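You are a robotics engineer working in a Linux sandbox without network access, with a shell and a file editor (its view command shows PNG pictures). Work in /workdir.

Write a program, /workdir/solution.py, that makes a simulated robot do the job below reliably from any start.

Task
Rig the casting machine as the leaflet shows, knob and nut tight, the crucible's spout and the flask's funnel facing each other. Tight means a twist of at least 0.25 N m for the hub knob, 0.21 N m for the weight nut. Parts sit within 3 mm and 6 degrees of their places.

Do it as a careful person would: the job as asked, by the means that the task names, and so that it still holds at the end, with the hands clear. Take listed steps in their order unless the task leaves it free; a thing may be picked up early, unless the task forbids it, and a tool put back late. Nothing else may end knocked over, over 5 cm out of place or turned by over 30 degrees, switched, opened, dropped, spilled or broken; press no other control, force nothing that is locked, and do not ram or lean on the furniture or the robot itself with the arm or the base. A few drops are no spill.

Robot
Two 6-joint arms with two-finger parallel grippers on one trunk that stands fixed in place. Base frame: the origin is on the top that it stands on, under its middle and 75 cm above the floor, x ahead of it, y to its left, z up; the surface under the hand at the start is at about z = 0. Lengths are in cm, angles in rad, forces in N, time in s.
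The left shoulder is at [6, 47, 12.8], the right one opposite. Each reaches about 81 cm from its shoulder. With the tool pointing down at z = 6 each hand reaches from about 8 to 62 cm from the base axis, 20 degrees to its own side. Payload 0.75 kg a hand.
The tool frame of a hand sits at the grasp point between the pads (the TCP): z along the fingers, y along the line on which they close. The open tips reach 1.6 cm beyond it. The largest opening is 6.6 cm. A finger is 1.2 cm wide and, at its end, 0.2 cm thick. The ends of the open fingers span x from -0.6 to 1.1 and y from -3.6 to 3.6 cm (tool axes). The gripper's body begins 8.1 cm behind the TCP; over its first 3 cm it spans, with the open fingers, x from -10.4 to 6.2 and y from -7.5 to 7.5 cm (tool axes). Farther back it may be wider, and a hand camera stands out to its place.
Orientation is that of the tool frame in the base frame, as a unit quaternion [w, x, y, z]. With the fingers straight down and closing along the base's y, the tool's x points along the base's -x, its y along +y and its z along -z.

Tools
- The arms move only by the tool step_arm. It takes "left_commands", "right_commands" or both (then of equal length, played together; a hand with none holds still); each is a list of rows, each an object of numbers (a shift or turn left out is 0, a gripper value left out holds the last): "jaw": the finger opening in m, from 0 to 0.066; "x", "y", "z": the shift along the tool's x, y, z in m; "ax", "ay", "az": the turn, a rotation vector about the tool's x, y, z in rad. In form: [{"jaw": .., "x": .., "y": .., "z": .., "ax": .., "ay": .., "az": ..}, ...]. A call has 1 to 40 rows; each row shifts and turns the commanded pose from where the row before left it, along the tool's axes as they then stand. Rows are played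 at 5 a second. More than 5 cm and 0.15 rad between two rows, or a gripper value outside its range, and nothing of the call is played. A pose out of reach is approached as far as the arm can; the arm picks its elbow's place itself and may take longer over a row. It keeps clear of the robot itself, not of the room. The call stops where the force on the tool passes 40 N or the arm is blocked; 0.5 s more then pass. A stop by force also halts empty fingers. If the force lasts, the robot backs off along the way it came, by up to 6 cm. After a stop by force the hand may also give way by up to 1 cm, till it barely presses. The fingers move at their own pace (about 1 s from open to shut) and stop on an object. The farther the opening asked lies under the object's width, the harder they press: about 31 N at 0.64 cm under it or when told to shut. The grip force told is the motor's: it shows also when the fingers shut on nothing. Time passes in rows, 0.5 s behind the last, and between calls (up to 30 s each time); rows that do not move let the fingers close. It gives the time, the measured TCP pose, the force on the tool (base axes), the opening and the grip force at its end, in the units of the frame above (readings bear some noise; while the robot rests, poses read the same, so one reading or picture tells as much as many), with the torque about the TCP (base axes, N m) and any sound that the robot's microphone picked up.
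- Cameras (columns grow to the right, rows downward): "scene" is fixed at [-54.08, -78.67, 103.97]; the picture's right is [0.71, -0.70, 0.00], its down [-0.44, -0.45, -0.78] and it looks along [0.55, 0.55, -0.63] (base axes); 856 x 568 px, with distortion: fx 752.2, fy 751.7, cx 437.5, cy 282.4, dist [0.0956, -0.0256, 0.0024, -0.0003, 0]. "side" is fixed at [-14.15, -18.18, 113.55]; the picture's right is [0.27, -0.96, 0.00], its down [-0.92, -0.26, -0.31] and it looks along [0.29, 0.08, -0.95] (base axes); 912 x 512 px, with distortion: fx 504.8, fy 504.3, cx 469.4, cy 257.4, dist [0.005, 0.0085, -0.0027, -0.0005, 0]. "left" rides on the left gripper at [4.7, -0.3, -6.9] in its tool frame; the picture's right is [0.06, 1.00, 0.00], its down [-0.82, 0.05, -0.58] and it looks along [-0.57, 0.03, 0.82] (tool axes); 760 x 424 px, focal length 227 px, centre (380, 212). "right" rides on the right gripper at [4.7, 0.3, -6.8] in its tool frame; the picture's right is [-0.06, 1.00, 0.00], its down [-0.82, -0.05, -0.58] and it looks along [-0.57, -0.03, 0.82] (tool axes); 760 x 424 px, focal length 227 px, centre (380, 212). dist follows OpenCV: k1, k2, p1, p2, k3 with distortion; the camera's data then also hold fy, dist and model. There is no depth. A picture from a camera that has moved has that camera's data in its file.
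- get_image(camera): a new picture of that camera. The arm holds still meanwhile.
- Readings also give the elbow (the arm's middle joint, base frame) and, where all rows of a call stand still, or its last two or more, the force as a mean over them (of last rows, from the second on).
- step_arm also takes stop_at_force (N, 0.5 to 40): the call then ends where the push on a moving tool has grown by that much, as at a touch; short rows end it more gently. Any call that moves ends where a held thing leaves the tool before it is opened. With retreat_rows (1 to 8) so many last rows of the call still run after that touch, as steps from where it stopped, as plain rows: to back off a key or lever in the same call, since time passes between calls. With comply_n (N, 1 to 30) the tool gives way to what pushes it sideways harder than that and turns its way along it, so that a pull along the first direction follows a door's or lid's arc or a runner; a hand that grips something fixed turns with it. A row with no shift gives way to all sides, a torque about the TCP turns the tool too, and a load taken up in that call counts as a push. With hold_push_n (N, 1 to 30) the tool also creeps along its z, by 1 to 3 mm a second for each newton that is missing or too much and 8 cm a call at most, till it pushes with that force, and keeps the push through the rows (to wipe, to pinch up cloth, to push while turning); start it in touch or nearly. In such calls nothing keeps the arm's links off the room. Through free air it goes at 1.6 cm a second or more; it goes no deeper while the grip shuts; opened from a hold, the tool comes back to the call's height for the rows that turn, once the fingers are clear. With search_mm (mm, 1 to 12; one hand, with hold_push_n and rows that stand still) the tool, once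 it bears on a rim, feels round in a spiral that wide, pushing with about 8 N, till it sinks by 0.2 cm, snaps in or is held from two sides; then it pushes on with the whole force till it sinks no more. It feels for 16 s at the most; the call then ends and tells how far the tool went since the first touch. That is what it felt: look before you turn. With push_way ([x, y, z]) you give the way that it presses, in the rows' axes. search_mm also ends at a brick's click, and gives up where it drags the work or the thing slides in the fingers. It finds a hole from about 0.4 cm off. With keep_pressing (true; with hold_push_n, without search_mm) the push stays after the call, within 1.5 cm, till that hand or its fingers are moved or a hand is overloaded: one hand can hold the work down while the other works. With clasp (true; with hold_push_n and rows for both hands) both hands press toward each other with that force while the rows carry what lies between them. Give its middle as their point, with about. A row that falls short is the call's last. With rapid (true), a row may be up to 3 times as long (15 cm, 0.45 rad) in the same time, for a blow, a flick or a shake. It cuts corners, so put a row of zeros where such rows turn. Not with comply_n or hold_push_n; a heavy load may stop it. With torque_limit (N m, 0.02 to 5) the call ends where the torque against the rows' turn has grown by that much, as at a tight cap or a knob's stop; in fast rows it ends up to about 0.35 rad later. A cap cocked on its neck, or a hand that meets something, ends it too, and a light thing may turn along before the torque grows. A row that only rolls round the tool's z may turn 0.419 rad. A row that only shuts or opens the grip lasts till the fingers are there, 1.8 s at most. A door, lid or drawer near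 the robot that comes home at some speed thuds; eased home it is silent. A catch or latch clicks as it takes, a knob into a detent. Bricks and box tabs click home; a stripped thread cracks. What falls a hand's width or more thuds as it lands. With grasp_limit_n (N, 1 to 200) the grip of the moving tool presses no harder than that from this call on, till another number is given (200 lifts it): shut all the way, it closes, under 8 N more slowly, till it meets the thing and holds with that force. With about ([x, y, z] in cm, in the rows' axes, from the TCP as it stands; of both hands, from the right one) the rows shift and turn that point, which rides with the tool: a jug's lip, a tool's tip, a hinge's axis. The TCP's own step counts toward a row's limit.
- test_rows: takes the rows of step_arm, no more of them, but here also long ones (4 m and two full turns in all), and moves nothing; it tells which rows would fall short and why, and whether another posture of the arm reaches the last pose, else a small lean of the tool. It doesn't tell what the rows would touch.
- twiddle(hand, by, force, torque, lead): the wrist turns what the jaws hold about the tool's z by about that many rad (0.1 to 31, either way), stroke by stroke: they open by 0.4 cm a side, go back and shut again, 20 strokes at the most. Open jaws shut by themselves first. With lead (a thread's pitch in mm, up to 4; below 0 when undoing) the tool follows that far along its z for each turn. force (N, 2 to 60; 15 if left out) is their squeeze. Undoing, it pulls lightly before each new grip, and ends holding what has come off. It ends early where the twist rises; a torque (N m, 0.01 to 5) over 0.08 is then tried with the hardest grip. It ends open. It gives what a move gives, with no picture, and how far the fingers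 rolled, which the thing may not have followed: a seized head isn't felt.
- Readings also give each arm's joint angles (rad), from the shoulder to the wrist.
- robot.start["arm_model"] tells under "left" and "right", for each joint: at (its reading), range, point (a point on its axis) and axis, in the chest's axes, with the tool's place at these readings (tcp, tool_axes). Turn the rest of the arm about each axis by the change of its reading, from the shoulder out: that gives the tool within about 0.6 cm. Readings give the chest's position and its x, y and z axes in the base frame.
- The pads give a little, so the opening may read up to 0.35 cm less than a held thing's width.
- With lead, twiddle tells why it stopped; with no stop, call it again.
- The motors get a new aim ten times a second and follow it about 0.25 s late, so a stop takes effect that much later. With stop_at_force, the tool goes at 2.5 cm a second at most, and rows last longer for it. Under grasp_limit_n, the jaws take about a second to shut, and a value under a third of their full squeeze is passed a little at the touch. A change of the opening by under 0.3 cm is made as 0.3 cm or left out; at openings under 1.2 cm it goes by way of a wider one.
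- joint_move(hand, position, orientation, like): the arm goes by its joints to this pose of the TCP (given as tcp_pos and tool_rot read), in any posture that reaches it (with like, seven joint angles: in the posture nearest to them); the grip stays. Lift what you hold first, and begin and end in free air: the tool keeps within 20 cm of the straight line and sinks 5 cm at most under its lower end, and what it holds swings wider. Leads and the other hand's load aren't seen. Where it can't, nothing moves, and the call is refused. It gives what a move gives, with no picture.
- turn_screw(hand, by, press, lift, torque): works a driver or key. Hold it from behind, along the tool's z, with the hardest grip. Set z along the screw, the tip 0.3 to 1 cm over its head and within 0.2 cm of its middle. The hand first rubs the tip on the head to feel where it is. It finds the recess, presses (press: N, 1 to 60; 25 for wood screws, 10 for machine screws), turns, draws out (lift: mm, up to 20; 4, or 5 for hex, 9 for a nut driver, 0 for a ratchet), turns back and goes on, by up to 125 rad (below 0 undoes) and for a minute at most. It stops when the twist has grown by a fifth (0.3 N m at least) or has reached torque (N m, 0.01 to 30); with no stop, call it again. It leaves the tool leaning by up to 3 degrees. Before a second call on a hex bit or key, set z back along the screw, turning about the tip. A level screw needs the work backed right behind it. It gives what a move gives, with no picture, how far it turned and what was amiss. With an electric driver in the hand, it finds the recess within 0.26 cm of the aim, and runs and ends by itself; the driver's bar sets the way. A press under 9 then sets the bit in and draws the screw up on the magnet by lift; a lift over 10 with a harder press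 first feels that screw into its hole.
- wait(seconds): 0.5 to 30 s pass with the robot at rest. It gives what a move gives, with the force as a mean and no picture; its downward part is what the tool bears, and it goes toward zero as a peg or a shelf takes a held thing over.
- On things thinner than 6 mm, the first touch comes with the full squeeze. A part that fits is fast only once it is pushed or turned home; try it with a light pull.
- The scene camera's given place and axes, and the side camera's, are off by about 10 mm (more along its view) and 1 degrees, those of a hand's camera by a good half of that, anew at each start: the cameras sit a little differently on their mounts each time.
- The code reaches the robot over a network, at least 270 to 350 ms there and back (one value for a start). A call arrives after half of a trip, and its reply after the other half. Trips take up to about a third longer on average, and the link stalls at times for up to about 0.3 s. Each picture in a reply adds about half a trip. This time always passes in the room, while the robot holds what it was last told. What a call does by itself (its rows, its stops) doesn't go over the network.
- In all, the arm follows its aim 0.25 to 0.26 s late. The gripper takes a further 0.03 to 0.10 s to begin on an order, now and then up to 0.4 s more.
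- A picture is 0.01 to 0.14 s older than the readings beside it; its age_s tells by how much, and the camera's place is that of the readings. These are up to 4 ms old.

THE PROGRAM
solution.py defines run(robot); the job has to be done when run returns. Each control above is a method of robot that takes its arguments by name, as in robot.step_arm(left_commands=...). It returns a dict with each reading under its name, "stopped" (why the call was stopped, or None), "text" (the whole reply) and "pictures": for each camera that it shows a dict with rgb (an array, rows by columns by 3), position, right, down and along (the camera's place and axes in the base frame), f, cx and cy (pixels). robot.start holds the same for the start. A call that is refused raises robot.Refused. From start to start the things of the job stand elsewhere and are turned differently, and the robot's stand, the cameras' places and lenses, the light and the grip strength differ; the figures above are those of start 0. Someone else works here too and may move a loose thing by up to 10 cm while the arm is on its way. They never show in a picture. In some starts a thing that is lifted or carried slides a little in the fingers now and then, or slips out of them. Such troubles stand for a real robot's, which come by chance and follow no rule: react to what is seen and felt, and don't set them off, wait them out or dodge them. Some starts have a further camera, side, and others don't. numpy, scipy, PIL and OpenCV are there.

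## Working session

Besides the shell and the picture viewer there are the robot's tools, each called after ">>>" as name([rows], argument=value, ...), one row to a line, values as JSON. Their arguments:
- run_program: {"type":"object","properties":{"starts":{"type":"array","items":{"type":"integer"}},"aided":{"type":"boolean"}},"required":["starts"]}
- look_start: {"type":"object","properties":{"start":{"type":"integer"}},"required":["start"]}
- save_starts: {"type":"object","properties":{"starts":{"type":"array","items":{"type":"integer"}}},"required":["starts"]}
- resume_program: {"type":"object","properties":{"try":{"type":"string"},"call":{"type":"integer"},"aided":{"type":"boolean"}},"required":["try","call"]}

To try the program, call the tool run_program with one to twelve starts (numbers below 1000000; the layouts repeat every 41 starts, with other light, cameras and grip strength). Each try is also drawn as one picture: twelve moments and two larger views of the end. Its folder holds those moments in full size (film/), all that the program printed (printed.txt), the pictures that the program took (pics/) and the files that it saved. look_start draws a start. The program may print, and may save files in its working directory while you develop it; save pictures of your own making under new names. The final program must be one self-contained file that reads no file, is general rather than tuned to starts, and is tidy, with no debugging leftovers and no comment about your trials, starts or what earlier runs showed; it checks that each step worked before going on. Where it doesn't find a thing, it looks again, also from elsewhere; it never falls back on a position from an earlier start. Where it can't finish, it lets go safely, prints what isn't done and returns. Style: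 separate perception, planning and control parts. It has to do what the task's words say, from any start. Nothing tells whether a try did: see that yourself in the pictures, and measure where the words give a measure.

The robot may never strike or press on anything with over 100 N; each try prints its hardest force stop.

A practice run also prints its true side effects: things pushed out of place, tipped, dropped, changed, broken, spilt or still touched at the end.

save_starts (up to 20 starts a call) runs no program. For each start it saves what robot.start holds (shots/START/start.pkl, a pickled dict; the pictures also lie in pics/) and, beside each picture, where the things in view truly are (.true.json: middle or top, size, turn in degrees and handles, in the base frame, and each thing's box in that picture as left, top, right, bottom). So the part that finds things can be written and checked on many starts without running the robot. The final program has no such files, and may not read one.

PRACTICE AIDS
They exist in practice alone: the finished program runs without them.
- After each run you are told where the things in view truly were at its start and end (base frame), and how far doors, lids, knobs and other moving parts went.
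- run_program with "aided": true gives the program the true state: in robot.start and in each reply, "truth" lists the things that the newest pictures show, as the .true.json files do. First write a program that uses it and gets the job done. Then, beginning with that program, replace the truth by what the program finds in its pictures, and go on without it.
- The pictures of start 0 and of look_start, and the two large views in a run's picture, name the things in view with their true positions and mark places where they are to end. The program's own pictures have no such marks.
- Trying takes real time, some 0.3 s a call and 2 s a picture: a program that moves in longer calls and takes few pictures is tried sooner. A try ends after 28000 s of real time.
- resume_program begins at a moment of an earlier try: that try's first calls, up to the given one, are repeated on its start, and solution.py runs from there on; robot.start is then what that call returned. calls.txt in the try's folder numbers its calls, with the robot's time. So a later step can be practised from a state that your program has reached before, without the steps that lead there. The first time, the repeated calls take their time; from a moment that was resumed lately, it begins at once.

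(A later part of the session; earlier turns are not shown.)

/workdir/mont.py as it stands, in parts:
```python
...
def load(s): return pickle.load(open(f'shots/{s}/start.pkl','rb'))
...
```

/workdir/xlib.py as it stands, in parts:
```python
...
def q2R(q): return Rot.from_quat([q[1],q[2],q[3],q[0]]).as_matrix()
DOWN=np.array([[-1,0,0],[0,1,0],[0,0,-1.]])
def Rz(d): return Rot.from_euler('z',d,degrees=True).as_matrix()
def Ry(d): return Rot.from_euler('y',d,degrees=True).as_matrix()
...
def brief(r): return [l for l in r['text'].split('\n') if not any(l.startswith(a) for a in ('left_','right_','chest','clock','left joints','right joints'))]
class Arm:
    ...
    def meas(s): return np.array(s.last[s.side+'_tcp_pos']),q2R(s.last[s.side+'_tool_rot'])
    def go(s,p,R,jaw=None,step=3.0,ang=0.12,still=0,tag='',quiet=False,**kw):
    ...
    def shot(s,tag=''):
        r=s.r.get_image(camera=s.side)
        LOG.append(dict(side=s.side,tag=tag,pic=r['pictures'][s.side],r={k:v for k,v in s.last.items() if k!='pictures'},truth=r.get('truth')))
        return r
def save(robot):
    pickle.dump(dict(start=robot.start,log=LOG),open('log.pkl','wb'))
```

```bash
cd /workdir; cat > kin.py <<'E'
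import numpy as np
from scipy.spatial.transform import Rotation as Rot
IDX=[0,1,3,4,5,6]
class Kin:
    def __init__(s,start,side):
        m=start['arm_model'][side]
        C=np.array(start['chest axes']).T; c=np.array(start['chest position'])
        C=np.eye(3); c=np.array([0,0,12.8])
        s.q0=np.array(m['at'])[IDX]; s.pt=np.array(m['point'])[IDX]@C.T+c; s.ax=np.array(m['axis'])[IDX]@C.T
        s.ax/=np.linalg.norm(s.ax,axis=1)[:,None]
        s.p0=C@np.array(m['tcp'])+c; s.R0=Rot.from_matrix(C@np.array(m['tool_axes']).T).as_matrix()
    def fk(s,q):
        R=np.eye(3); t=np.zeros(3); A=[];P=[]
        for i in range(6):
            A.append(R@s.ax[i]);P.append(R@s.pt[i]+t)
            Ri=Rot.from_rotvec(s.ax[i]*(q[i]-s.q0[i])).as_matrix()
            t=t+R@(s.pt[i]-Ri@s.pt[i]); R=R@Ri
        p=R@s.p0+t; A=np.array(A);P=np.array(P)
        J=np.vstack([np.cross(A,p-P).T,A.T])
        return p,R@s.R0,J
    def ik(s,p,R,q):
        q=np.array(q,float)
        for _ in range(30):
            pc,Rc,J=s.fk(q); e=np.r_[p-pc,Rot.from_matrix(R@Rc.T).as_rotvec()]
            if np.abs(e).max()<1e-6: break
            q+=np.clip(np.linalg.solve(J,e),-.3,.3)
        return q
E
cat > an1.py <<'E'
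import pickle,sys
from xlib import *
from kin import *
d=pickle.load(open(sys.argv[1],'rb'))
side=sys.argv[2]
K=Kin(d['start'],side)
L=[e for e in d['log'] if e['side']==side]
np.set_printoptions(precision=1,formatter={'float':lambda x:f'{x:6.1f}'})
for e in L[int(sys.argv[3]):int(sys.argv[4])]:
    r=e['r']; q=np.array(r[side+'_joint angles'])[IDX]
    p,R=np.array(r[side+'_tcp_pos']),q2R(r[side+'_tool_rot'])
    qm=K.ik(p,R,q); qc=K.ik(e['p'],e['R'],q)
    pf,Rf,J=K.fk(q)
    w=np.r_[np.array(r[side+'_contact_force'])/100,r[side+'_ft_torque']]
    print(e['tag'],'q',(q-np.array(L[int(sys.argv[3])]['r'][side+'_joint angles'])[IDX])*1000,'c-q',(qc-q)*1000,'tau',J.T@w*10,'dp',(p-e['p'])*10, round(np.linalg.norm(pf-p)*10,1))
E
python3 an1.py runs/005_start1/log.pkl left 0 64
```

```text
big q [   0.0    0.0    0.0    0.0    0.0    0.0] c-q [  -6.7  -10.8    7.7   -4.3   -3.7   -9.6] tau [  -2.5   -1.1   -8.3   -1.0   -5.3    0.3] dp [  -1.6   -3.6   -2.3] 0.3
ax0 q [  -7.0    0.0    0.0    0.0    0.0   -9.0] c-q [  -5.3   -4.3   -1.2   -4.3   -1.3   -6.2] tau [   3.3    2.2    0.4    1.8   -1.0    0.3] dp [  -2.5   -1.7   -2.3] 0.1
ax0 q [ -14.0    0.0    0.0    0.0    0.0  -14.0] c-q [  -3.8    2.1  -10.3   -4.3    1.3   -6.8] tau [   2.8    2.6    2.8    1.6    0.6    0.3] dp [  -3.5    0.0   -2.2] 0.2
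ax0 q [ -19.0    0.0   -4.0    0.0    3.0  -19.0] c-q [  -4.4    8.7  -15.4   -4.3    0.9   -7.3] tau [  -1.6    4.8    6.8   -0.6    2.2    0.3] dp [  -4.7    0.8   -1.0] 0.5
ax0 q [ -24.0    2.0  -11.0    0.0    5.0  -26.0] c-q [  -4.8   13.3  -17.7   -4.3    1.6   -5.8] tau [   1.1    3.5    7.9    0.6    4.0    0.5] dp [  -4.9    1.6    0.5] 0.3
ax0 q [ -31.0    9.0  -23.0    0.0    9.0  -33.0] c-q [  -3.2   13.0  -15.1   -4.3    0.3   -4.2] tau [   3.6    0.6    7.2    2.0    4.9    0.5] dp [  -4.5    1.5    0.8] 0.3
ax0 q [ -31.0    9.0  -23.0    0.0    9.0  -33.0] c-q [   2.2    6.3   -5.7   -4.3   -2.4    1.2] tau [   2.6   -2.5   -0.9    1.3    0.8    0.2] dp [  -1.3    1.3    0.8] 0.4
ax0 q [ -31.0    9.0  -21.0    0.0    5.0  -33.0] c-q [   7.6   -0.3    1.6   -4.3   -1.1    6.7] tau [  -1.9   -0.3   -4.9   -1.0   -3.5   -0.2] dp [   1.8    1.1    0.5] 0.3
ax0 q [ -26.0    9.0  -14.0    0.0    3.0  -30.0] c-q [   8.2   -6.9    3.7   -4.3   -1.7    9.2] tau [  -0.9    0.8   -5.9   -0.3   -4.5   -0.3] dp [   2.6    1.0   -1.7] 0.1
ax0 q [ -19.0    5.0   -4.0    0.0   -2.0  -21.0] c-q [   6.7   -9.3    2.8   -4.3    0.7    5.8] tau [  -1.7   -2.4  -10.7   -0.9   -6.6   -0.2] dp [   2.3    0.8   -3.2] 0.6
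ax0 q [ -14.0   -2.0    3.0    0.0   -2.0  -16.0] c-q [   7.3   -8.8    4.7   -4.3   -1.7    6.4] tau [  -1.8   -2.5  -10.9   -1.2   -6.5   -0.5] dp [   2.2    0.2   -2.5] 0.4
ax0 q [  -8.0  -10.0   17.0    0.0   -5.0  -10.0] c-q [   7.0   -7.1   -0.6   -4.3   -1.2    6.1] tau [  -1.7    1.0   -4.5   -0.8   -3.8   -0.3] dp [   1.9    1.2   -2.5] 0.7
ax0 q [  -1.0  -17.0   24.0    0.0   -7.0   -3.0] c-q [   5.7   -6.4    1.1   -4.3   -1.5    4.8] tau [  -1.9   -3.3  -10.0   -0.6   -5.7   -0.0] dp [   1.4    0.8   -2.5] 0.2
ax0 q [   4.0  -22.0   31.0    0.0   -9.0    0.0] c-q [   6.5   -7.7    2.6   -4.3   -1.8    7.6] tau [  -1.1   -1.3   -7.5   -0.6   -4.5   -0.4] dp [   2.0    0.7   -2.4] 0.2
ax0 q [   9.0  -28.0   40.0    0.0  -11.0    7.0] c-q [   7.3   -7.8    2.0   -4.3   -2.0    6.4] tau [  -0.9    0.2  -10.3   -0.6   -7.7   -0.4] dp [   2.3    1.0   -2.3] 0.4
ax0 q [   7.0  -28.0   40.0    0.0  -11.0    5.0] c-q [  -2.3    4.6  -14.9   -4.3    2.5   -3.2] tau [  -0.8    6.3    8.5   -0.5    2.6    0.3] dp [  -3.6    1.4   -2.2] 0.4
ax0 q [  -5.0  -24.0   24.0    0.0   -4.0   -5.0] c-q [  -1.7   13.2  -16.3   -4.3    0.3   -4.6] tau [   0.6    2.9    8.9    0.5    4.8    0.5] dp [  -4.0    2.1    0.7] 0.4
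ax1 q [  -8.0  -24.0   22.0    0.0   -4.0  -10.0] c-q [  -3.3    5.4   -3.5   -4.3   -2.7   -4.2] tau [   3.0    1.7    1.9    1.9    1.0    0.6] dp [  -2.7    0.2    0.7] 0.6
ax1 q [ -14.0  -24.0   24.0    0.0   -7.0  -14.0] c-q [  -1.9   -2.4    5.1   -4.3   -2.6   -4.9] tau [  -1.8   -1.6   -6.9   -0.8   -3.8    0.1] dp [  -0.9   -1.8    0.8] 0.3
ax1 q [ -19.0  -26.0   36.0    0.0  -11.0  -19.0] c-q [  -1.7   -8.1    3.7   -4.3   -1.4   -4.6] tau [   1.0    0.5   -6.4    0.6   -4.9    0.1] dp [  -0.9   -1.6   -2.3] 0.4
ax1 q [ -21.0  -33.0   45.0    0.0  -12.0  -23.0] c-q [  -4.4   -8.8    5.1   -4.3   -3.1   -5.4] tau [   1.0   -1.0   -6.4    0.4   -4.1    0.2] dp [  -1.2   -2.3   -2.3] 0.4
ax1 q [ -26.0  -42.0   57.0    0.0  -16.0  -28.0] c-q [  -4.3   -7.4    3.4   -4.3   -1.8   -5.2] tau [  -0.3    1.7   -6.3    0.0   -5.2    0.2] dp [  -1.5   -2.0   -2.1] 0.3
ax1 q [ -26.0  -42.0   57.0    0.0  -14.0  -28.0] c-q [   0.6    0.2   -6.9   -4.3   -1.1   -0.4] tau [  -2.6    3.8    0.8   -1.0   -1.9    0.1] dp [  -1.5    1.2   -2.0] 0.3
ax1 q [ -26.0  -42.0   55.0    0.0  -12.0  -28.0] c-q [   5.3    7.9  -15.3   -4.3   -0.4    4.4] tau [   0.1    2.9    7.7   -0.2    3.7   -0.2] dp [  -1.7    3.9   -1.4] 0.1
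ax1 q [ -24.0  -38.0   43.0    0.0  -11.0  -26.0] c-q [   8.1   11.6  -13.9   -4.3    1.4    7.1] tau [  -0.5    2.5    8.8   -0.3    4.9   -0.3] dp [  -0.8    4.3    0.3] 0.5
ax1 q [ -19.0  -31.0   33.0    0.0   -7.0  -19.0] c-q [   7.7   12.4  -14.5   -4.3    0.3    4.8] tau [  -3.2    5.7   10.6   -1.9    4.7   -0.5] dp [  -1.0    4.4    0.6] 0.3
ax1 q [ -15.0  -22.0   20.0    0.0   -4.0  -17.0] c-q [   8.3   11.2  -12.3   -4.3    0.3    7.4] tau [  -1.9    4.3    9.1   -1.0    3.9   -0.4] dp [  -0.1    4.8    0.6] 0.6
ax1 q [ -10.0  -14.0   10.0    0.0   -2.0  -12.0] c-q [   7.9   11.1  -13.3   -4.3    1.3    7.0] tau [   3.5    6.7   12.1    1.3    5.3   -0.3] dp [  -0.3    4.4    0.6] 0.3
ax1 q [  -5.0   -5.0   -6.0    0.0    3.0   -9.0] c-q [   7.4   10.1   -8.4   -4.3   -0.6    8.5] tau [  -0.2    1.8    6.8   -0.2    4.1   -0.4] dp [  -0.1    3.8    1.0] 0.8
ax1 q [   0.0    2.0  -13.0    0.0    5.0   -3.0] c-q [   6.9   11.1  -12.6   -4.3    0.6    6.9] tau [  -1.2    1.4    7.7   -1.0    4.9   -0.3] dp [  -0.7    3.8    0.5] 0.4
ax1 q [   4.0   11.0  -21.0    0.0    7.0    0.0] c-q [   7.3   10.2  -15.9   -4.3    1.9    8.4] tau [   1.2    0.1    6.7    0.5    4.8    0.0] dp [   0.0    4.4   -0.2] 0.7
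ax1 q [   4.0   11.0  -18.0    0.0    3.0    2.0] c-q [  -1.6   -5.9    3.6   -4.3   -0.6   -2.5] tau [   0.0   -1.5   -7.5    0.5   -4.7   -0.0] dp [  -0.5   -1.5   -1.5] 0.3
ax1 q [  -3.0   -2.0    3.0    0.0    0.0   -5.0] c-q [  -3.7   -8.8    4.7   -4.3   -3.7   -4.6] tau [  -1.8    0.6   -7.6   -0.9   -5.7    0.1] dp [  -1.1   -2.1   -2.1] 0.3
ax2 q [  -3.0   -3.0    3.0    0.0    3.0   -5.0] c-q [  -3.7   -8.8   -4.0   -4.3    2.9   -4.6] tau [   2.7    0.3   -2.8    1.3   -2.4    0.3] dp [  -1.6   -1.4   -4.6] 0.3
ax2 q [  -3.0   -5.0    3.0    0.0   17.0   -5.0] c-q [  -3.7   -7.7  -12.7   -4.3   -1.4   -4.6] tau [  -1.4    3.8    3.1   -0.6    0.1    0.3] dp [  -3.3    0.8   -7.2] 0.4
ax2 q [  -3.0   -5.0   -6.0    0.0   26.0   -5.0] c-q [  -3.7   -8.6  -12.6   -4.3   -0.7   -4.6] tau [   2.4    2.0    1.2    1.6   -0.3    0.5] dp [  -3.1    0.8   -7.6] 0.6
ax2 q [  -5.0   -5.0  -13.0    0.0   33.0   -5.0] c-q [  -1.7   -9.3  -14.6   -4.3    2.1   -4.6] tau [  -1.0    6.4    6.7   -0.4    1.4   -0.1] dp [  -2.9    0.6   -8.0] 0.4
ax2 q [  -5.0   -5.0  -23.0    0.0   43.0   -5.0] c-q [  -1.7  -10.0  -13.7   -4.3    1.8   -4.6] tau [  -1.8    4.0    4.7   -0.7    0.9    0.4] dp [  -2.7    0.5   -8.0] 0.3
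ax2 q [  -5.0   -7.0  -23.0    0.0   38.0   -5.0] c-q [  -1.7   -7.3   -4.6   -4.3   -2.9   -4.6] tau [  -0.8    1.5   -4.7   -0.2   -4.2    0.1] dp [  -1.8   -0.5   -4.3] 0.4
ax2 q [  -5.0   -7.0  -23.0    0.0   29.0   -7.0] c-q [  -1.7   -6.6    4.4   -4.3   -3.7   -2.6] tau [  -0.9    1.2   -3.4   -0.2   -3.0    0.5] dp [  -0.8   -1.4   -1.3] 0.1
ax2 q [  -5.0   -7.0  -11.0    0.0   19.0   -7.0] c-q [  -1.7   -5.7    1.3   -4.3   -3.4   -2.6] tau [   1.3   -2.3  -11.2    0.6   -6.9   -0.0] dp [  -1.0   -1.1   -1.5] 0.6
ax2 q [  -5.0   -9.0   -4.0    0.0    9.0   -7.0] c-q [  -1.7   -2.8    3.0   -4.3   -3.1   -2.6] tau [   6.2    0.2   -6.1    3.3   -4.5    0.1] dp [  -0.7   -1.3   -0.7] 0.6
ax2 q [  -5.0   -9.0    7.0    0.0   -2.0   -7.0] c-q [  -1.7   -1.8    0.7   -4.3   -1.7   -2.6] tau [  -1.0   -2.3   -6.9   -0.6   -3.6    0.1] dp [  -1.0   -0.8   -0.7] 0.3
ax2 q [  -5.0   -9.0   13.0    0.0  -11.0   -7.0] c-q [  -1.7   -0.6    3.1   -4.3   -2.4   -2.6] tau [  -0.6    0.4   -4.4   -0.2   -3.2    0.1] dp [  -1.1   -0.9    0.5] 0.4
ax2 q [  -5.0   -9.0   24.0    0.0  -23.0   -7.0] c-q [  -1.7    0.6    0.5   -4.3    0.0   -2.6] tau [  -0.1   -4.8   -7.3    0.2   -2.6    0.1] dp [  -0.9   -0.9    0.5] 0.3
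ax2 q [  -5.0   -9.0   31.0    0.0  -32.0   -7.0] c-q [  -1.7    1.9    1.8   -4.3   -0.5   -2.6] tau [  -2.5   -5.7   -7.6   -0.9   -2.3    0.5] dp [  -0.8   -1.1    1.5] 0.3
ax2 q [  -5.0   -9.0   40.0    0.0  -42.0   -7.0] c-q [  -1.7    3.3    0.9   -4.3   -0.1   -2.6] tau [   0.4   -0.6   -3.4    0.6   -1.8    0.3] dp [  -1.0   -0.9    1.8] 0.2
ax2 q [  -5.0   -9.0   40.0    0.0  -25.0   -7.0] c-q [  -1.7    0.6  -15.5   -4.3    2.0   -2.6] tau [  -3.4    2.7    5.8   -1.6    2.5    0.2] dp [  -2.9    1.7   -4.0] 0.5
ax2 q [  -5.0   -9.0   20.0    0.0   -4.0   -7.0] c-q [  -1.7   -1.8  -12.3   -4.3    0.3   -2.6] tau [   1.5    3.0    4.4    0.9    1.4    0.3] dp [  -2.8    1.6   -4.3] 0.5
rnd q [ -45.0    0.0   36.0   86.0  -86.0   -7.0] c-q [   0.6   13.6    2.4   -0.9   -0.1   10.1] tau [  -3.8   -2.2   -3.5   -1.8   -1.5    0.2] dp [  -0.3    0.2    6.0] 0.7
rnd q [ -35.0   16.0  -39.0   -8.0   99.0 -106.0] c-q [  10.7   16.3  -17.1   -6.0    3.5   -0.3] tau [  -2.1    5.0   12.9   -0.5    6.6    0.3] dp [  -0.4    5.2    1.3] 0.5
rnd q [ -38.0   54.0 -114.0   74.0   56.0  -51.0] c-q [  -2.8   12.5  -16.6   -0.3    0.2   10.3] tau [  -0.4   -1.1    6.4   -0.6    5.7   -0.4] dp [  -3.9    2.7    0.5] 0.3
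rnd q [ -24.0  -24.0   97.0   63.0 -103.0  -17.0] c-q [   8.5   -6.3    2.5   -7.0   -2.4   10.5] tau [   0.3    5.7   -4.7    0.0   -6.2   -0.4] dp [   2.5    1.4   -1.7] 0.7
rnd q [  -5.0   49.0 -145.0  -21.0  169.0   18.0] c-q [   8.1   13.8  -15.7   -7.1    1.0    5.7] tau [  -2.1    2.2    8.4   -0.9    4.9   -0.3] dp [  -0.9    4.2    1.6] 0.4
rnd q [  -5.0   49.0  -27.0  -24.0    2.0  -33.0] c-q [   0.4   -5.8    8.1   -0.0   -3.3   -2.5] tau [   2.0   -0.9   -9.7    0.7   -6.6    0.2] dp [   0.6   -1.4   -0.0] 0.6
rnd q [ -42.0  -56.0   19.0   23.0   23.0  -77.0] c-q [   0.0   -7.9    2.9   -3.6    3.0    1.9] tau [  -0.6   -0.4   -7.1    0.1   -5.4    0.6] dp [   0.5   -1.9   -2.2] 0.2
rnd q [  21.0   21.0  -23.0  -73.0   21.0   44.0] c-q [   9.4   10.9  -12.7   -3.7    0.5   10.0] tau [  -3.2    3.0    7.9   -1.3    4.5   -0.4] dp [   0.0    4.5    0.5] 0.5
rnd q [ -31.0  -71.0   59.0   68.0   19.0 -108.0] c-q [  -1.1   -7.4    3.3    0.4    0.6   -4.1] tau [  -1.1    0.5   -5.4   -0.4   -4.5    0.4] dp [   0.8   -1.2   -1.6] 0.4
rnd q [  46.0    9.0  -14.0  -63.0    7.0  -23.0] c-q [  10.5   11.8  -14.4   -4.6    5.3   11.0] tau [  -2.7    0.2    7.6   -1.1    5.8   -0.3] dp [   1.3    4.6    0.5] 0.2
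rnd q [  35.0   11.0   26.0  -36.0  -60.0   51.0] c-q [  -0.5    3.4    2.0   -2.3    2.3   13.4] tau [  -3.2   -1.4   -5.4   -2.0   -3.2   -0.4] dp [  -0.1   -0.8    2.6] 0.6
rnd q [ -36.0  -96.0  150.0   53.0  -93.0   16.0] c-q [  -3.8   -7.0    0.8   -0.4    2.6   -0.4] tau [   2.1    2.6   -4.2    1.0   -4.3    0.4] dp [  -0.6   -1.6   -2.3] 0.3
rnd q [ -40.0  -71.0   92.0   26.0  -23.0   23.0] c-q [  -2.2   10.2  -16.1   -7.6    3.9    8.3] tau [   0.5    4.3   12.3    0.4    6.5    0.0] dp [  -4.2    1.3   -0.4] 0.4
rnd q [ -42.0   16.0  -65.0    4.0   40.0   11.0] c-q [   3.1   16.0  -21.8   -4.4   10.6   -7.3] tau [   1.7    0.1    6.5    1.5    4.9    0.5] dp [  -2.6    2.8   -0.0] 0.6
rnd q [  25.0  -28.0   12.0  -91.0   35.0   63.0] c-q [   5.0   -5.1    0.9   -3.9   -1.5    8.0] tau [   0.9   -0.1   -8.4   -0.2   -5.8   -0.3] dp [   1.4    0.7   -1.7] 0.4
```

```bash
cd /workdir
cat xlib.py > solution.py; cat >> solution.py <<'E'
def run(robot):
    L=Arm(robot,'left'); R=Arm(robot,'right')
    T={t['name']:np.array(t['centre']) for t in robot.start['truth']}
    T={'washer':[26.0,35.2,.8],'weight':[14.5,22.8,1.4],'knob':[32.4,34.8,2.2],'nut':[41.4,41,1.6],'rod':[45.5,27,9],
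       'cradle':[23,-34.8,2.7],'flask':[43.6,-23.1,5],'carriage':[46.6,-32.4,1.8],'crucible':[45.6,-12.6,3.7],
       'base':[35,-3.5,8],'armmid':[19.5,-11.1,3],'armstud':[13.5,-23,6],'armplate':[24,-2,7]}
    L.go([25,35,25],DOWN)
    for n,c in T.items():
        A=L if c[1]>10 else R
        c=np.array(c,float)
        sh=np.array([6,47 if A is L else -47]); az=np.degrees(np.arctan2(*(c[:2]-sh)[::-1]))
        A.go([A.p[0],A.p[1],16],A.R,quiet=True)
        first=True
        for yaw,back,h,tilt in ((0,2,3.5,0),(100,-3,3.5,0),(-100,2,3.5,0),(0,5,3,25)):
            Rm=Rz(az+yaw)@Ry(-tilt)@DOWN
            p=c+Rz(az+yaw)@np.array([back if not tilt else -1,0,h])
            if n=='base': p[2]+=1
            if first: A.go([p[0],p[1],16],Rm,quiet=True); first=False
            A.go(p,Rm,tag=n,quiet=True,ang=0.14)
            A.shot(n)
    save(robot)
E
```

```text
(no output)
```

>>> run_program(starts=[1], aided=true)

```text
start 1: the program ran to its end; ended at 131 s after 131 calls; force stops 5, the hardest at 62 N; side effects: none; picture: runs/006_start1/film.png
truly, at the start (base frame, cm): casting arm middle [19.5, -11.1, 4.4], turned 63.0 degrees; thick washer middle [26.0, 35.2, 0.4], turned -73.0 degrees; counterweight middle [14.5, 22.8, 0.7], turned 4.0 degrees; counterweight middle [45.9, 21.1, 1.7], turned -7.0 degrees; counterweight middle [24.9, 18.1, 1.7], turned 104.0 degrees; stop rod middle [45.5, 27.0, 6.0], turned -90.0 degrees; flask cradle middle [23.0, -34.8, 1.4], turned -120.0 degrees; plaster flask middle [43.6, -23.1, 2.5], turned -138.0 degrees; crucible carriage middle [46.6, -32.4, 0.9], turned -70.0 degrees; crucible middle [45.6, -12.6, 1.9], turned -52.0 degrees; hub knob middle [32.4, 34.8, 1.1], turned -3.0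 degrees; weight nut middle [41.4, 41.0, 0.8], turned -110.0 degrees; flask chock middle [34.5, -28.0, 1.2], turned -90.0 degrees; arm rest middle [23.1, -11.1, 0.6], turned -102.0 degrees; weight board middle [35.5, 23.5, 1.5], turned -90.0 degrees; casting machine leaflet middle [61.9, -3.5, 13.3], turned -90.0 degrees
truly, at the end (base frame, cm): casting arm middle [19.5, -11.1, 4.4], turned 63.0 degrees; thick washer middle [26.0, 35.2, 0.4], turned -73.0 degrees; counterweight middle [14.5, 22.8, 0.7], turned 4.0 degrees; counterweight middle [45.9, 21.1, 1.7], turned -7.0 degrees; counterweight middle [24.9, 18.1, 1.7], turned 104.0 degrees; stop rod middle [45.5, 27.0, 6.0], turned -90.0 degrees; flask cradle middle [23.0, -34.8, 1.4], turned -120.0 degrees; plaster flask middle [43.6, -23.1, 2.5], turned -138.0 degrees; crucible carriage middle [46.6, -32.4, 0.9], turned -70.0 degrees; crucible middle [45.6, -12.6, 1.9], turned -52.0 degrees; hub knob middle [32.4, 34.8, 1.1], turned -3.0 degrees; weight nut middle [41.4, 41.0, 0.8], turned -110.0 degrees; pressure plate middle [32.5, 72.5, 1.6], turned -90.0 degrees; plate rest middle [32.5, 72.5, 0.6], turned -90.0 degrees; weight board middle [35.5, 23.5, 1.5], turned -90.0 degrees; end knob middle [29.5, -56.5, 2.0], turned -90.0 degrees
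.38 -10.5   76.03] [-2.2, 0.3, 1.1]  ["right hand out of reach, approached as far as the arm can: row 1 (row 1: the arm would meet the robot's body; short by 0.3 cm and 0.14 rad)", 'stops so far: 5, the hardest at 62 N']
r armstud [ 15.28 -23.92   9.5 ] err [ -3.86 -16.25   1.66] [  9.38  -8.23 -83.4 ] [-3.7, 0.0, 1.2]  ['right hand out of reach, approached as far as the arm can: row 1 (row 1: joint 6 at its end (1 is at the shoulder); short by 0.1 cm and 0.14 rad)', 'stops so far: 5, the hardest at 62 N']
r armstud [ 13.2  -23.95   9.  ] err [ -1.78 -16.22   2.15] [-29.78 -38.96 171.76] [-2.5, 1.6, 0.8]  ["right hand out of reach, approached as far as the arm can: row 1 (row 1: the arm would meet the robot's body; short by 0.2 cm and 0.14 rad)", 'stops so far: 5, the hardest at 62 N']
r  [ 13.2  -23.95  16.  ] err [ -1.75 -16.22  -4.88] [-29.78 -38.96 171.76] [-2.6, -0.2, -0.6]  ["right hand out of reach, approached as far as the arm can: row 1 (row 1: the arm would meet the robot's body; short by 2.2 cm and 0.0 rad)", 'stops so far: 5, the hardest at 62 N']
r  [24.74 -0.14 16.  ] err [-13.29 -40.03  -4.88] [  17.65    1.77 -178.38] [-3.1, 0.7, 0.1]  ["right hand out of reach, approached as far as the arm can: row 1 (row 1: the arm would meet the robot's body; short by 2.9 cm and 0.052 rad)", 'stops so far: 5, the hardest at 62 N']
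r armplate [24.74 -0.14 10.5 ] err [-13.29 -40.04   0.61] [  17.65    1.77 -178.38] [-2.1, 0.0, 0.9]  ["right hand out of reach, approached as far as the arm can: row 1 (row 1: the arm would meet the robot's body; short by 2.7 cm and 0.0 rad)", 'stops so far: 5, the hardest at 62 N']
r armplate [26.94 -2.61 10.5 ] err [-15.49 -37.57   0.6 ] [ -6.96 -10.2   80.46] [-3.1, 0.0, -0.3]  ["right hand out of reach, approached as far as the arm can: row 1 (row 1: the arm would meet the robot's body; short by 0.3 cm and 0.14 rad)", 'stops so far: 5, the hardest at 62 N']
r armplate [25.7  -3.05 10.5 ] err [-14.25 -37.14   0.59] [  8.81  -8.59 -78.98] [-2.6, 0.8, 0.0]  ['right hand out of reach, approached as far as the arm can: row 1 (row 1: joint 6 at its end (1 is at the shoulder); short by 0.1 cm and 0.14 rad)', 'stops so far: 5, the hardest at 62 N']
r armplate [23.63 -2.93 10.  ] err [-12.18 -37.26   1.08] [  30.96   37.22 -170.35] [-3.0, 0.6, -0.1]  ["right hand out of reach, approached as far as the arm can: row 1 (row 1: the arm would meet the robot's body; short by 0.2 cm and 0.14 rad)", 'stops so far: 5, the hardest at 62 N']
```

```bash
cd /workdir; cut -c1-330 runs/006_start1/printed.txt | head -14
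```

```text
l  [25. 35. 25.] err [ 0.03 -0.07  0.07] [-0.57 -0.11 -0.11] [1.6, -0.3, 1.1]  
l washer [24.7  33.68  4.3 ] err [ 0.32 -0.8   0.16] [ -1.22  -0.7  -89.08] [1.1, -0.7, 0.0]  ['left hand out of reach, approached as far as the arm can: row 10 (row 10: joint 6 at its end (1 is at the shoulder); short by 0.2 cm and 0.14 rad)']
l washer [25.14 35.71  3.8 ] err [-0.1  -2.62  0.61] [-30.09  23.31 168.91] [0.9, -0.3, 0.0]  ['left hand out of reach, approached as far as the arm can: row 1 (row 1: joint 6 at its end (1 is at the shoulder); short by 0.1 cm and 0.105 rad)']
l weight [12.53 22.47  4.9 ] err [26.65 23.78  1.4 ] [-20.87 -15.7   20.27] [0.6, 0.3, 0.2]  ['left hand out of reach, approached as far as the arm can: row 2 (row 2: joint 6 at its end (1 is at the shoulder); short by 0.3 cm and 0.14 rad)']
l weight [14.17 23.74  4.4 ] err [25.   22.75  1.79] [ 21.42 -36.53 -66.73] [-0.1, 0.5, 1.2]  ['left hand out of reach, approached as far as the arm can: row 1 (row 1: joint 6 at its end (1 is at the shoulder); short by 0.2 cm and 0.07 rad)']
l  [14.17 23.74 16.  ] err [23.88 23.   -8.72] [ 20.79 -37.13 -66.46] [2.3, -0.6, 0.1]  ['left hand out of reach, approached as far as the arm can: row 1 (row 1: joint 6 at its end (1 is at the shoulder); short by 1.0 cm and 0.017 rad)']
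l  [34.22 33.96 16.  ] err [ 3.79 12.79 -8.67] [   8.92  -32.53 -118.72] [1.2, 0.1, -0.8]  ['left hand out of reach, approached as far as the arm can: row 1 (row 1: joint 6 at its end (1 is at the shoulder); short by 2.8 cm and 0.105 rad)']
l knob [34.22 33.96  5.7 ] err [ 5.71 11.27 -2.7 ] [   9.86  -33.21 -117.38] [-1.1, -0.8, 5.1] stopped in row 4 (left hand): the force on the tool passed its limit at 49 N (the readings are from after the stop); the commanded pose is now the measured one ['stops so far: 1, the hardest at 49 N', 'stopped in row 4 (left hand): the
l knob [31.63 31.9   5.7 ] err [ 8.45 13.53 -2.64] [-34.52  17.48 143.53] [1.1, 0.0, 2.7]  ['left hand out of reach, approached as far as the arm can: row 2 (row 2: joint 6 at its end (1 is at the shoulder); short by 0.1 cm and 0.105 rad)', 'stops so far: 1, the hardest at 49 N']
l knob [31.26 33.16  5.7 ] err [ 8.88 12.37 -2.6 ] [-18.21 -23.53 -10.58] [-0.3, -1.0, 3.2]  ['left hand out of reach, approached as far as the arm can: row 1 (row 1: joint 6 at its end (1 is at the shoulder); short by 0.2 cm and 0.122 rad)', 'stops so far: 1, the hardest at 49 N']
l knob [31.49 35.22  5.2 ] err [ 8.77 10.49 -2.08] [ 33.15 -28.4  -96.12] [-2.2, 0.1, 6.7]  ['left hand out of reach, approached as far as the arm can: row 1 (row 1: joint 6 at its end (1 is at the shoulder); short by 0.1 cm and 0.07 rad)', 'stops so far: 1, the hardest at 49 N']
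l  [31.49 35.22 16.  ] err [  8.08  10.55 -12.84] [ 32.2  -28.61 -95.8 ] [2.5, 0.5, 0.6]  ['left hand out of reach, approached as far as the arm can: row 1 (row 1: joint 6 at its end (1 is at the shoulder); short by 1.7 cm and 0.0 rad)', 'stops so far: 1, the hardest at 49 N']
l  [43.37 40.67 16.  ] err [ -3.83   4.91 -12.81] [  12.4   -35.96 -116.5 ] [2.3, 2.8, 1.8]  ['left hand out of reach, approached as far as the arm can: row 1 (row 1: joint 6 at its end (1 is at the shoulder); short by 1.9 cm and 0.07 rad)', 'stops so far: 1, the hardest at 49 N']
l nut [43.37 40.67  5.1 ] err [-3.55  4.67 -1.92] [  13.01  -36.82 -115.94] [1.3, -0.3, 1.9] stopped in row 2 (left hand): the force on the tool passed its limit at 41 N (the readings are from after the stop); the commanded pose is now the measured one ['stops so far: 2, the hardest at 49 N', 'stopped in row 2 (left hand): the f
```

```bash
cd /workdir; cat > an2.py <<'E'
import pickle,sys
from xlib import *
from kin import *
np.set_printoptions(precision=1,formatter={'float':lambda x:f'{x:6.1f}'})
for run in ('005_start1','005_start28'):
  d=pickle.load(open(f'runs/{run}/log.pkl','rb'))
  for side in ('left','right'):
    K=Kin(d['start'],side)
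    L=[e for e in d['log'] if e['side']==side]
    for blk in (0,1):
        Q=[];E=[]
        for e in L[blk*64:blk*64+64]:
            r=e['r']; q=np.array(r[side+'_joint angles'])[IDX]
            qc=K.ik(e['p'],e['R'],q); Q.append(q);E.append(qc-q)
        Q=np.array(Q);E=np.array(E)*1000; dq=np.diff(Q,axis=0)*1000;E=E[1:]
        up=np.array([E[dq[:,j]>3,j].mean() for j in range(6)]); dn=np.array([E[dq[:,j]<-3,j].mean() for j in range(6)])
        su=np.array([E[dq[:,j]>3,j].std() for j in range(6)]); sd=np.array([E[dq[:,j]<-3,j].std() for j in range(6)])
        print(run,side,blk,'mid',(up+dn)/2,'half',(up-dn)/2,'sd',(su+sd)/2)
print(d['start']['arm_model']['left']['range'])
E
python3 an2.py
```

```text
005_start1 left 0 mid [   2.5    2.4   -6.1   -3.4    0.4    1.9] half [   5.2    9.9    8.6    2.2    1.4    6.1] sd [   1.5    1.5    2.2    1.4    2.4    2.3]
005_start1 left 1 mid [   9.6    5.7   -9.7  -15.0    5.7   15.9] half [   5.4    5.9    9.2    1.5    1.4    5.2] sd [   2.1    2.3    2.2    2.3    2.4    2.5]
005_start1 right 0 mid [   0.4   -5.4    2.5    0.1   -2.4    1.3] half [   5.8   11.0    7.8    2.0    2.3    5.9] sd [   1.5    1.8    3.0    1.9    2.6    2.7]
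005_start1 right 1 mid [   3.3    0.1   -2.3   -8.7    2.0    6.1] half [   6.3    7.5    7.0    1.8    1.9    5.7] sd [   1.9    2.4    3.4    2.5    2.6    2.8]
005_start28 left 0 mid [  -0.5    2.9   -7.3   -1.4    4.1   -2.4] half [   5.4   10.7    7.5    1.7    1.3    5.2] sd [   1.2    1.8    2.5    1.5    2.7    2.3]
005_start28 left 1 mid [   6.5    5.7  -11.2  -13.9    9.3   12.6] half [   6.0    6.4    7.0    2.1    2.4    5.4] sd [   2.2    2.1    2.9    2.3    2.0    3.0]
005_start28 right 0 mid [   1.3   -4.7    0.8    0.5   -1.0    3.0] half [   4.7   10.6    7.7    2.7    1.6    5.0] sd [   1.5    1.3    2.0    2.2    2.3    3.6]
005_start28 right 1 mid [   1.7    0.5   -3.2   -7.9    3.6    4.8] half [   5.8    6.8    7.2    2.4    1.8    6.6] sd [   1.7    1.6    1.7    1.8    2.2    2.3]
[[-3.05433, 3.05433], [-1.81514, 1.22173], [0.0, 0.0], [0.03491, 3.10669], [-3.05433, 3.05433], [-1.8326, 2.19911], [-3.05433, 3.05433]]
```

```bash
cd /workdir; cat xlib.py > solution.py; cat >> solution.py <<'E'
def R2q(R):
    x,y,z,w=Rot.from_matrix(R).as_quat(); return [float(w),float(x),float(y),float(z)]
def show(A,r,tag):
    A.last=r; p,Rm=A.meas()
    print(tag,p,np.degrees(Rot.from_matrix(Rm@DOWN.T).as_rotvec()),r[A.side+'_contact_force'],r['clock'],brief(r))
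def run(robot):
    L=Arm(robot,'left'); R=Arm(robot,'right')
    rng=np.random.default_rng(0)
    for A,sg in ((L,1),(R,-1)):
        show(A,robot.joint_move(hand=A.side,position=[30,sg*20,22],orientation=R2q(DOWN)),'jm')
        show(A,robot.wait(seconds=1),'wait')
        A.p=np.array([30,sg*20,22.]);A.R=DOWN
        A.go([30,sg*20,22.5],DOWN); A.go([30,sg*20,22],DOWN)
        r=A.go([30,sg*20,19],DOWN,stop_at_force=0.5,step=0.5)
        if r['stopped']: A.p,A.R=A.meas()
        show(A,robot.wait(seconds=1),'wait')
        A.go(A.p,A.R,still=2,tag='still')
        A.go(A.p+[0,0,0.01],A.R,still=2,tag='tiny')
        A.go(A.p+[0,0,3],A.R,still=2,tag='up')
        for k in range(70):
            while True:
                rr=rng.uniform(22,55); az=rng.uniform(-75,15)*sg; z=rng.uniform(14,22)
                p=np.array([6+rr*np.cos(np.radians(az)),sg*47+rr*np.sin(np.radians(az)),z])
                if p[0]<45 and p[0]>16 and np.linalg.norm(p-A.p)<30: break
            Rm=Rz(az+rng.uniform(-80,80))@DOWN
            A.go(p,Rm,tag='far',quiet=True)
            A.go(p+rng.normal(size=3)*1.2,Rot.from_rotvec(rng.normal(size=3)*.04).as_matrix()@Rm,tag='near',quiet=True,step=1)
        A.go([25,sg*35,25],DOWN)
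    save(robot)
E
```

```text
(no output)
```

>>> run_program(starts=[1,28])

```text
start 1: the program ran to its end; ended at 598 s after 300 calls; force stops 0; side effects: none; picture: runs/007_start1/film.png
truly, at the start (base frame, cm): casting arm middle [19.5, -11.1, 4.4], turned 63.0 degrees; thick washer middle [26.0, 35.2, 0.4], turned -73.0 degrees; counterweight middle [14.5, 22.8, 0.7], turned 4.0 degrees; counterweight middle [45.9, 21.1, 1.7], turned -7.0 degrees; counterweight middle [24.9, 18.1, 1.7], turned 104.0 degrees; stop rod middle [45.5, 27.0, 6.0], turned -90.0 degrees; flask cradle middle [23.0, -34.8, 1.4], turned -120.0 degrees; plaster flask middle [43.6, -23.1, 2.5], turned -138.0 degrees; crucible carriage middle [46.6, -32.4, 0.9], turned -70.0 degrees; crucible middle [45.6, -12.6, 1.9], turned -52.0 degrees; hub knob middle [32.4, 34.8, 1.1], turned -3.0 degrees; weight nut middle [41.4, 41.0, 0.8], turned -110.0 degrees; flask chock middle [34.5, -28.0, 1.2], turned -90.0 degrees; arm rest middle [23.1, -11.1, 0.6], turned -102.0 degrees; weight board middle [35.5, 23.5, 1.5], turned -90.0 degrees; casting machine leaflet middle [61.9, -3.5, 13.3], turned -90.0 degrees
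truly, at the end (base frame, cm): casting arm middle [19.5, -11.1, 4.4], turned 63.0 degrees; thick washer middle [26.0, 35.2, 0.4], turned -73.0 degrees; counterweight middle [14.5, 22.8, 0.7], turned 4.0 degrees; counterweight middle [45.9, 21.1, 1.7], turned -7.0 degrees; counterweight middle [24.9, 18.1, 1.7], turned 104.0 degrees; stop rod middle [45.5, 27.0, 6.0], turned -90.0 degrees; flask cradle middle [23.0, -34.8, 1.4], turned -120.0 degrees; plaster flask middle [43.6, -23.1, 2.5], turned -138.0 degrees; crucible carriage middle [46.6, -32.4, 0.9], turned -70.0 degrees; crucible middle [45.6, -12.6, 1.9], turned -52.0 degrees; hub knob middle [32.4, 34.8, 1.1], turned -3.0 degrees; weight nut middle [41.4, 41.0, 0.8], turned -110.0 degrees; flask chock middle [34.5, -28.0, 1.2], turned -90.0 degrees; weight board middle [35.5, 23.5, 1.5], turned -90.0 degrees; end knob middle [29.5, -56.5, 2.0], turned -90.0 degrees; stepped stick middle [37.0, -56.5, 8.0], turned -90.0 degrees
jm [29.96 19.7  21.18] [ 1.03  0.92 -0.11] [1.9, -1.6, 0.9] 2.1 []
wait [29.96 19.78 21.14] [ 1.03  0.92 -0.11] [1.7, -2.4, 1.5] 3.9 []
l  [30.  20.  22.5] err [-0.2  -0.05 -1.33] [ 1.49  1.26 -0.11] [-0.1, -1.1, -0.7]  
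l  [30. 20. 22.] err [-0.05 -0.16 -0.85] [ 1.03  0.92 -0.11] [0.7, -2.6, 0.8]  
l  [30. 20. 19.] err [-0.1  -0.15 -0.53] [ 0.57  0.46 -0.11] [0.8, -0.7, -0.2]  
wait [29.9  19.87 18.44] [ 0.57  0.46 -0.11] [0.2, -1.5, 0.7] 9.8 []
l still [30. 20. 19.] err [-0.11 -0.12 -0.58] [ 0.57  0.57 -0.11] [1.5, -1.5, 1.3]  
l tiny [30.   20.   19.01] err [-0.09 -0.09 -0.62] [ 0.69  0.57 -0.11] [0.6, -1.0, 0.8]  
l up [30.   20.   22.01] err [-0.21  0.1  -1.37] [ 1.49  1.26 -0.11] [0.3, 0.0, -0.8]  
l  [25. 35. 25.] err [-0.23 -0.17 -0.7 ] [0.8  1.49 0.8 ] [-0.1, -0.2, -0.7]  
jm [ 29.96 -19.78  21.12] [-1.15  1.26  0.34] [1.3, 2.8, 0.3] 306.5 []
wait [ 29.94 -19.81  21.1 ] [-1.15  1.26  0.23] [0.5, 1.5, 0.4] 308.3 []
r  [ 30.  -20.   22.5] err [-0.21  0.03 -1.33] [-1.49  1.6   0.23] [-0.2, -0.1, -1.7]  
r  [ 30. -20.  22.] err [-0.07  0.18 -0.87] [-1.03  1.15  0.34] [1.5, 1.6, 0.6]  
r  [ 30. -20.  19.] err [-0.11  0.03 -0.55] [-0.8   0.8   0.11] [0.7, 0.1, 0.3]  
wait [ 29.89 -19.98  18.42] [-0.8   0.8   0.11] [0.6, 1.8, 0.6] 314.2 []
r still [ 30. -20.  19.] err [-0.12  0.01 -0.59] [-0.92  0.8   0.11] [1.1, 0.4, 0.0]  
r tiny [ 30.   -20.    19.01] err [-0.13  0.01 -0.61] [-0.92  0.8   0.11] [0.9, -0.2, 0.3]  
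r up [ 30.   -20.    22.01] err [-0.21 -0.13 -1.34] [-1.72  1.49  0.11] [0.4, -0.1, -0.9]  
r near [22.27  4.39 20.48] err [ 0.58 -0.31 -0.81] [ 3.45 -1.83 -3.58] [0.3, -1.2, 0.1]  ['right hand out of reach, approached as far as the arm can: row 1 (row 1: the arm is stretched; short by 0.7 cm and 0.122 rad)']
r  [ 25. -35.  25.] err [-2.19 -0.23 -3.53] [ 4.24 -2.18 -3.78] [0.5, 0.2, 0.6]

start 28: the program ran to its end; ended at 602 s after 300 calls; force stops 0; side effects: none; picture: runs/007_start28/film.png
truly, at the start (base frame, cm): casting arm middle [18.0, 1.5, 4.9], turned -90.0 degrees; thick washer middle [30.0, 30.9, 1.4], turned 164.0 degrees; counterweight middle [29.9, 17.3, 0.7], turned 7.0 degrees; counterweight middle [8.7, 14.4, 0.7], turned 18.0 degrees; counterweight middle [21.0, 29.6, 1.7], turned 5.0 degrees; stop rod middle [43.0, 36.4, 6.0], turned -88.0 degrees; flask cradle middle [9.3, -7.2, 1.4], turned -168.0 degrees; plaster flask middle [34.6, -13.1, 2.5], turned -78.0 degrees; crucible carriage middle [3.2, -25.5, 0.9], turned -48.0 degrees; crucible middle [20.8, -23.0, 1.9], turned 67.0 degrees; hub knob middle [39.9, 13.9, 1.1], turned 164.0 degrees; weight nut middle [2.2, 12.5, 0.8], turned -34.0 degrees; flask chock middle [29.5, -23.0, 1.2], turned -90.0 degrees; casting machine leaflet middle [56.9, 1.5, 13.3], turned -90.0 degrees; arm rest middle [18.0, 1.5, 0.6], turned -90.0 degrees; weight board middle [33.2, 32.6, 1.5], turned -88.0 degrees
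truly, at the end (base frame, cm): casting arm middle [18.0, 1.5, 4.9], turned -90.0 degrees; thick washer middle [30.0, 30.9, 1.4], turned 164.0 degrees; counterweight middle [29.9, 17.3, 0.7], turned 7.0 degrees; counterweight middle [8.7, 14.4, 0.7], turned 18.0 degrees; counterweight middle [21.0, 29.6, 1.7], turned 5.0 degrees; stop rod middle [43.0, 36.4, 6.0], turned -88.0 degrees; flask cradle middle [9.3, -7.2, 1.4], turned -168.0 degrees; plaster flask middle [34.6, -13.1, 2.5], turned -78.0 degrees; crucible carriage middle [3.2, -25.5, 0.9], turned -48.0 degrees; crucible middle [20.8, -23.0, 1.9], turned 67.0 degrees; hub knob middle [39.9, 13.9, 1.1], turned 164.0 degrees; weight nut middle [2.2, 12.5, 0.8], turned -34.0 degrees; stepped stick middle [32.0, -51.5, 8.0], turned -90.0 degrees; flask chock middle [29.5, -23.0, 1.2], turned -90.0 degrees; end knob middle [24.5, -51.5, 2.0], turned -90.0 degrees; weight board middle [33.2, 32.6, 1.5], turned -88.0 degrees
jm [29.97 19.76 21.12] [ 1.26  1.03 -0.11] [1.0, -2.0, 0.2] 1.9 []
wait [29.95 19.8  21.09] [ 1.26  1.03 -0.11] [1.5, -2.1, 0.3] 3.7 []
l  [30.  20.  22.5] err [-0.18 -0.04 -1.34] [ 1.72  1.49 -0.11] [-0.3, -0.3, -0.1]  
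l  [30. 20. 22.] err [-0.02 -0.23 -0.86] [ 1.15  1.15 -0.11] [1.6, -2.6, -0.2]  
l  [30. 20. 19.] err [-0.14 -0.07 -0.65] [ 0.92  0.92 -0.11] [1.1, -1.7, 0.5]  
wait [29.86 19.95 18.33] [ 1.03  0.92 -0.11] [0.5, -1.9, -0.2] 9.7 []
l still [30. 20. 19.] err [-0.14 -0.04 -0.68] [ 1.03  0.92 -0.11] [0.5, -1.5, 0.6]  
l tiny [30.   20.   19.01] err [-0.14 -0.02 -0.7 ] [ 1.03  0.92 -0.11] [0.3, -1.5, 0.1]  
l up [30.   20.   22.01] err [-0.14  0.   -1.16] [ 1.49  1.37 -0.11] [-0.8, 0.5, -1.0]  
l  [25. 35. 25.] err [-0.21 -0.22 -0.69] [1.03 1.26 0.57] [-0.2, -0.3, -1.4]  
jm [ 29.96 -19.7   21.15] [-1.26  1.26  0.34] [0.6, 2.2, 0.5] 308.2 []
wait [ 29.95 -19.75  21.1 ] [-1.26  1.26  0.34] [2.1, 1.4, 1.4] 310.1 []
r  [ 30.  -20.   22.5] err [-0.17  0.04 -1.25] [-1.6   1.49  0.34] [-0.3, 0.8, 0.9]  
r  [ 30. -20.  22.] err [-0.03  0.17 -0.85] [-1.15  0.92  0.23] [1.8, 2.5, 0.3]  
r  [ 30. -20.  19.] err [-0.11  0.04 -0.6 ] [-0.8   0.57  0.23] [0.7, 1.5, 0.3]  
wait [ 29.88 -19.98  18.38] [-0.8   0.69  0.23] [0.5, -0.2, 0.3] 316.2 []
r still [ 30. -20.  19.] err [-0.12  0.01 -0.63] [-0.8   0.69  0.23] [0.1, 0.6, 1.0]  
r tiny [ 30.   -20.    19.01] err [-0.13  0.   -0.66] [-0.92  0.69  0.23] [0.9, 1.4, 0.6]  
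r up [ 30.   -20.    22.01] err [-0.23 -0.06 -1.31] [-1.6   1.26  0.23] [0.1, 0.5, -1.0]  
r near [22.27  4.39 20.48] err [ 0.48 -0.24 -1.33] [ 2.79 -1.74 -3.32] [0.2, -1.7, -0.2]  ['right hand out of reach, approached as far as the arm can: row 1 (row 1: the arm is stretched; short by 0.6 cm and 0.105 rad)']
r  [ 25. -35.  25.] err [-2.11 -0.38 -3.2 ] [ 3.9  -2.18 -3.67] [0.1, 1.8, 1.5]
```

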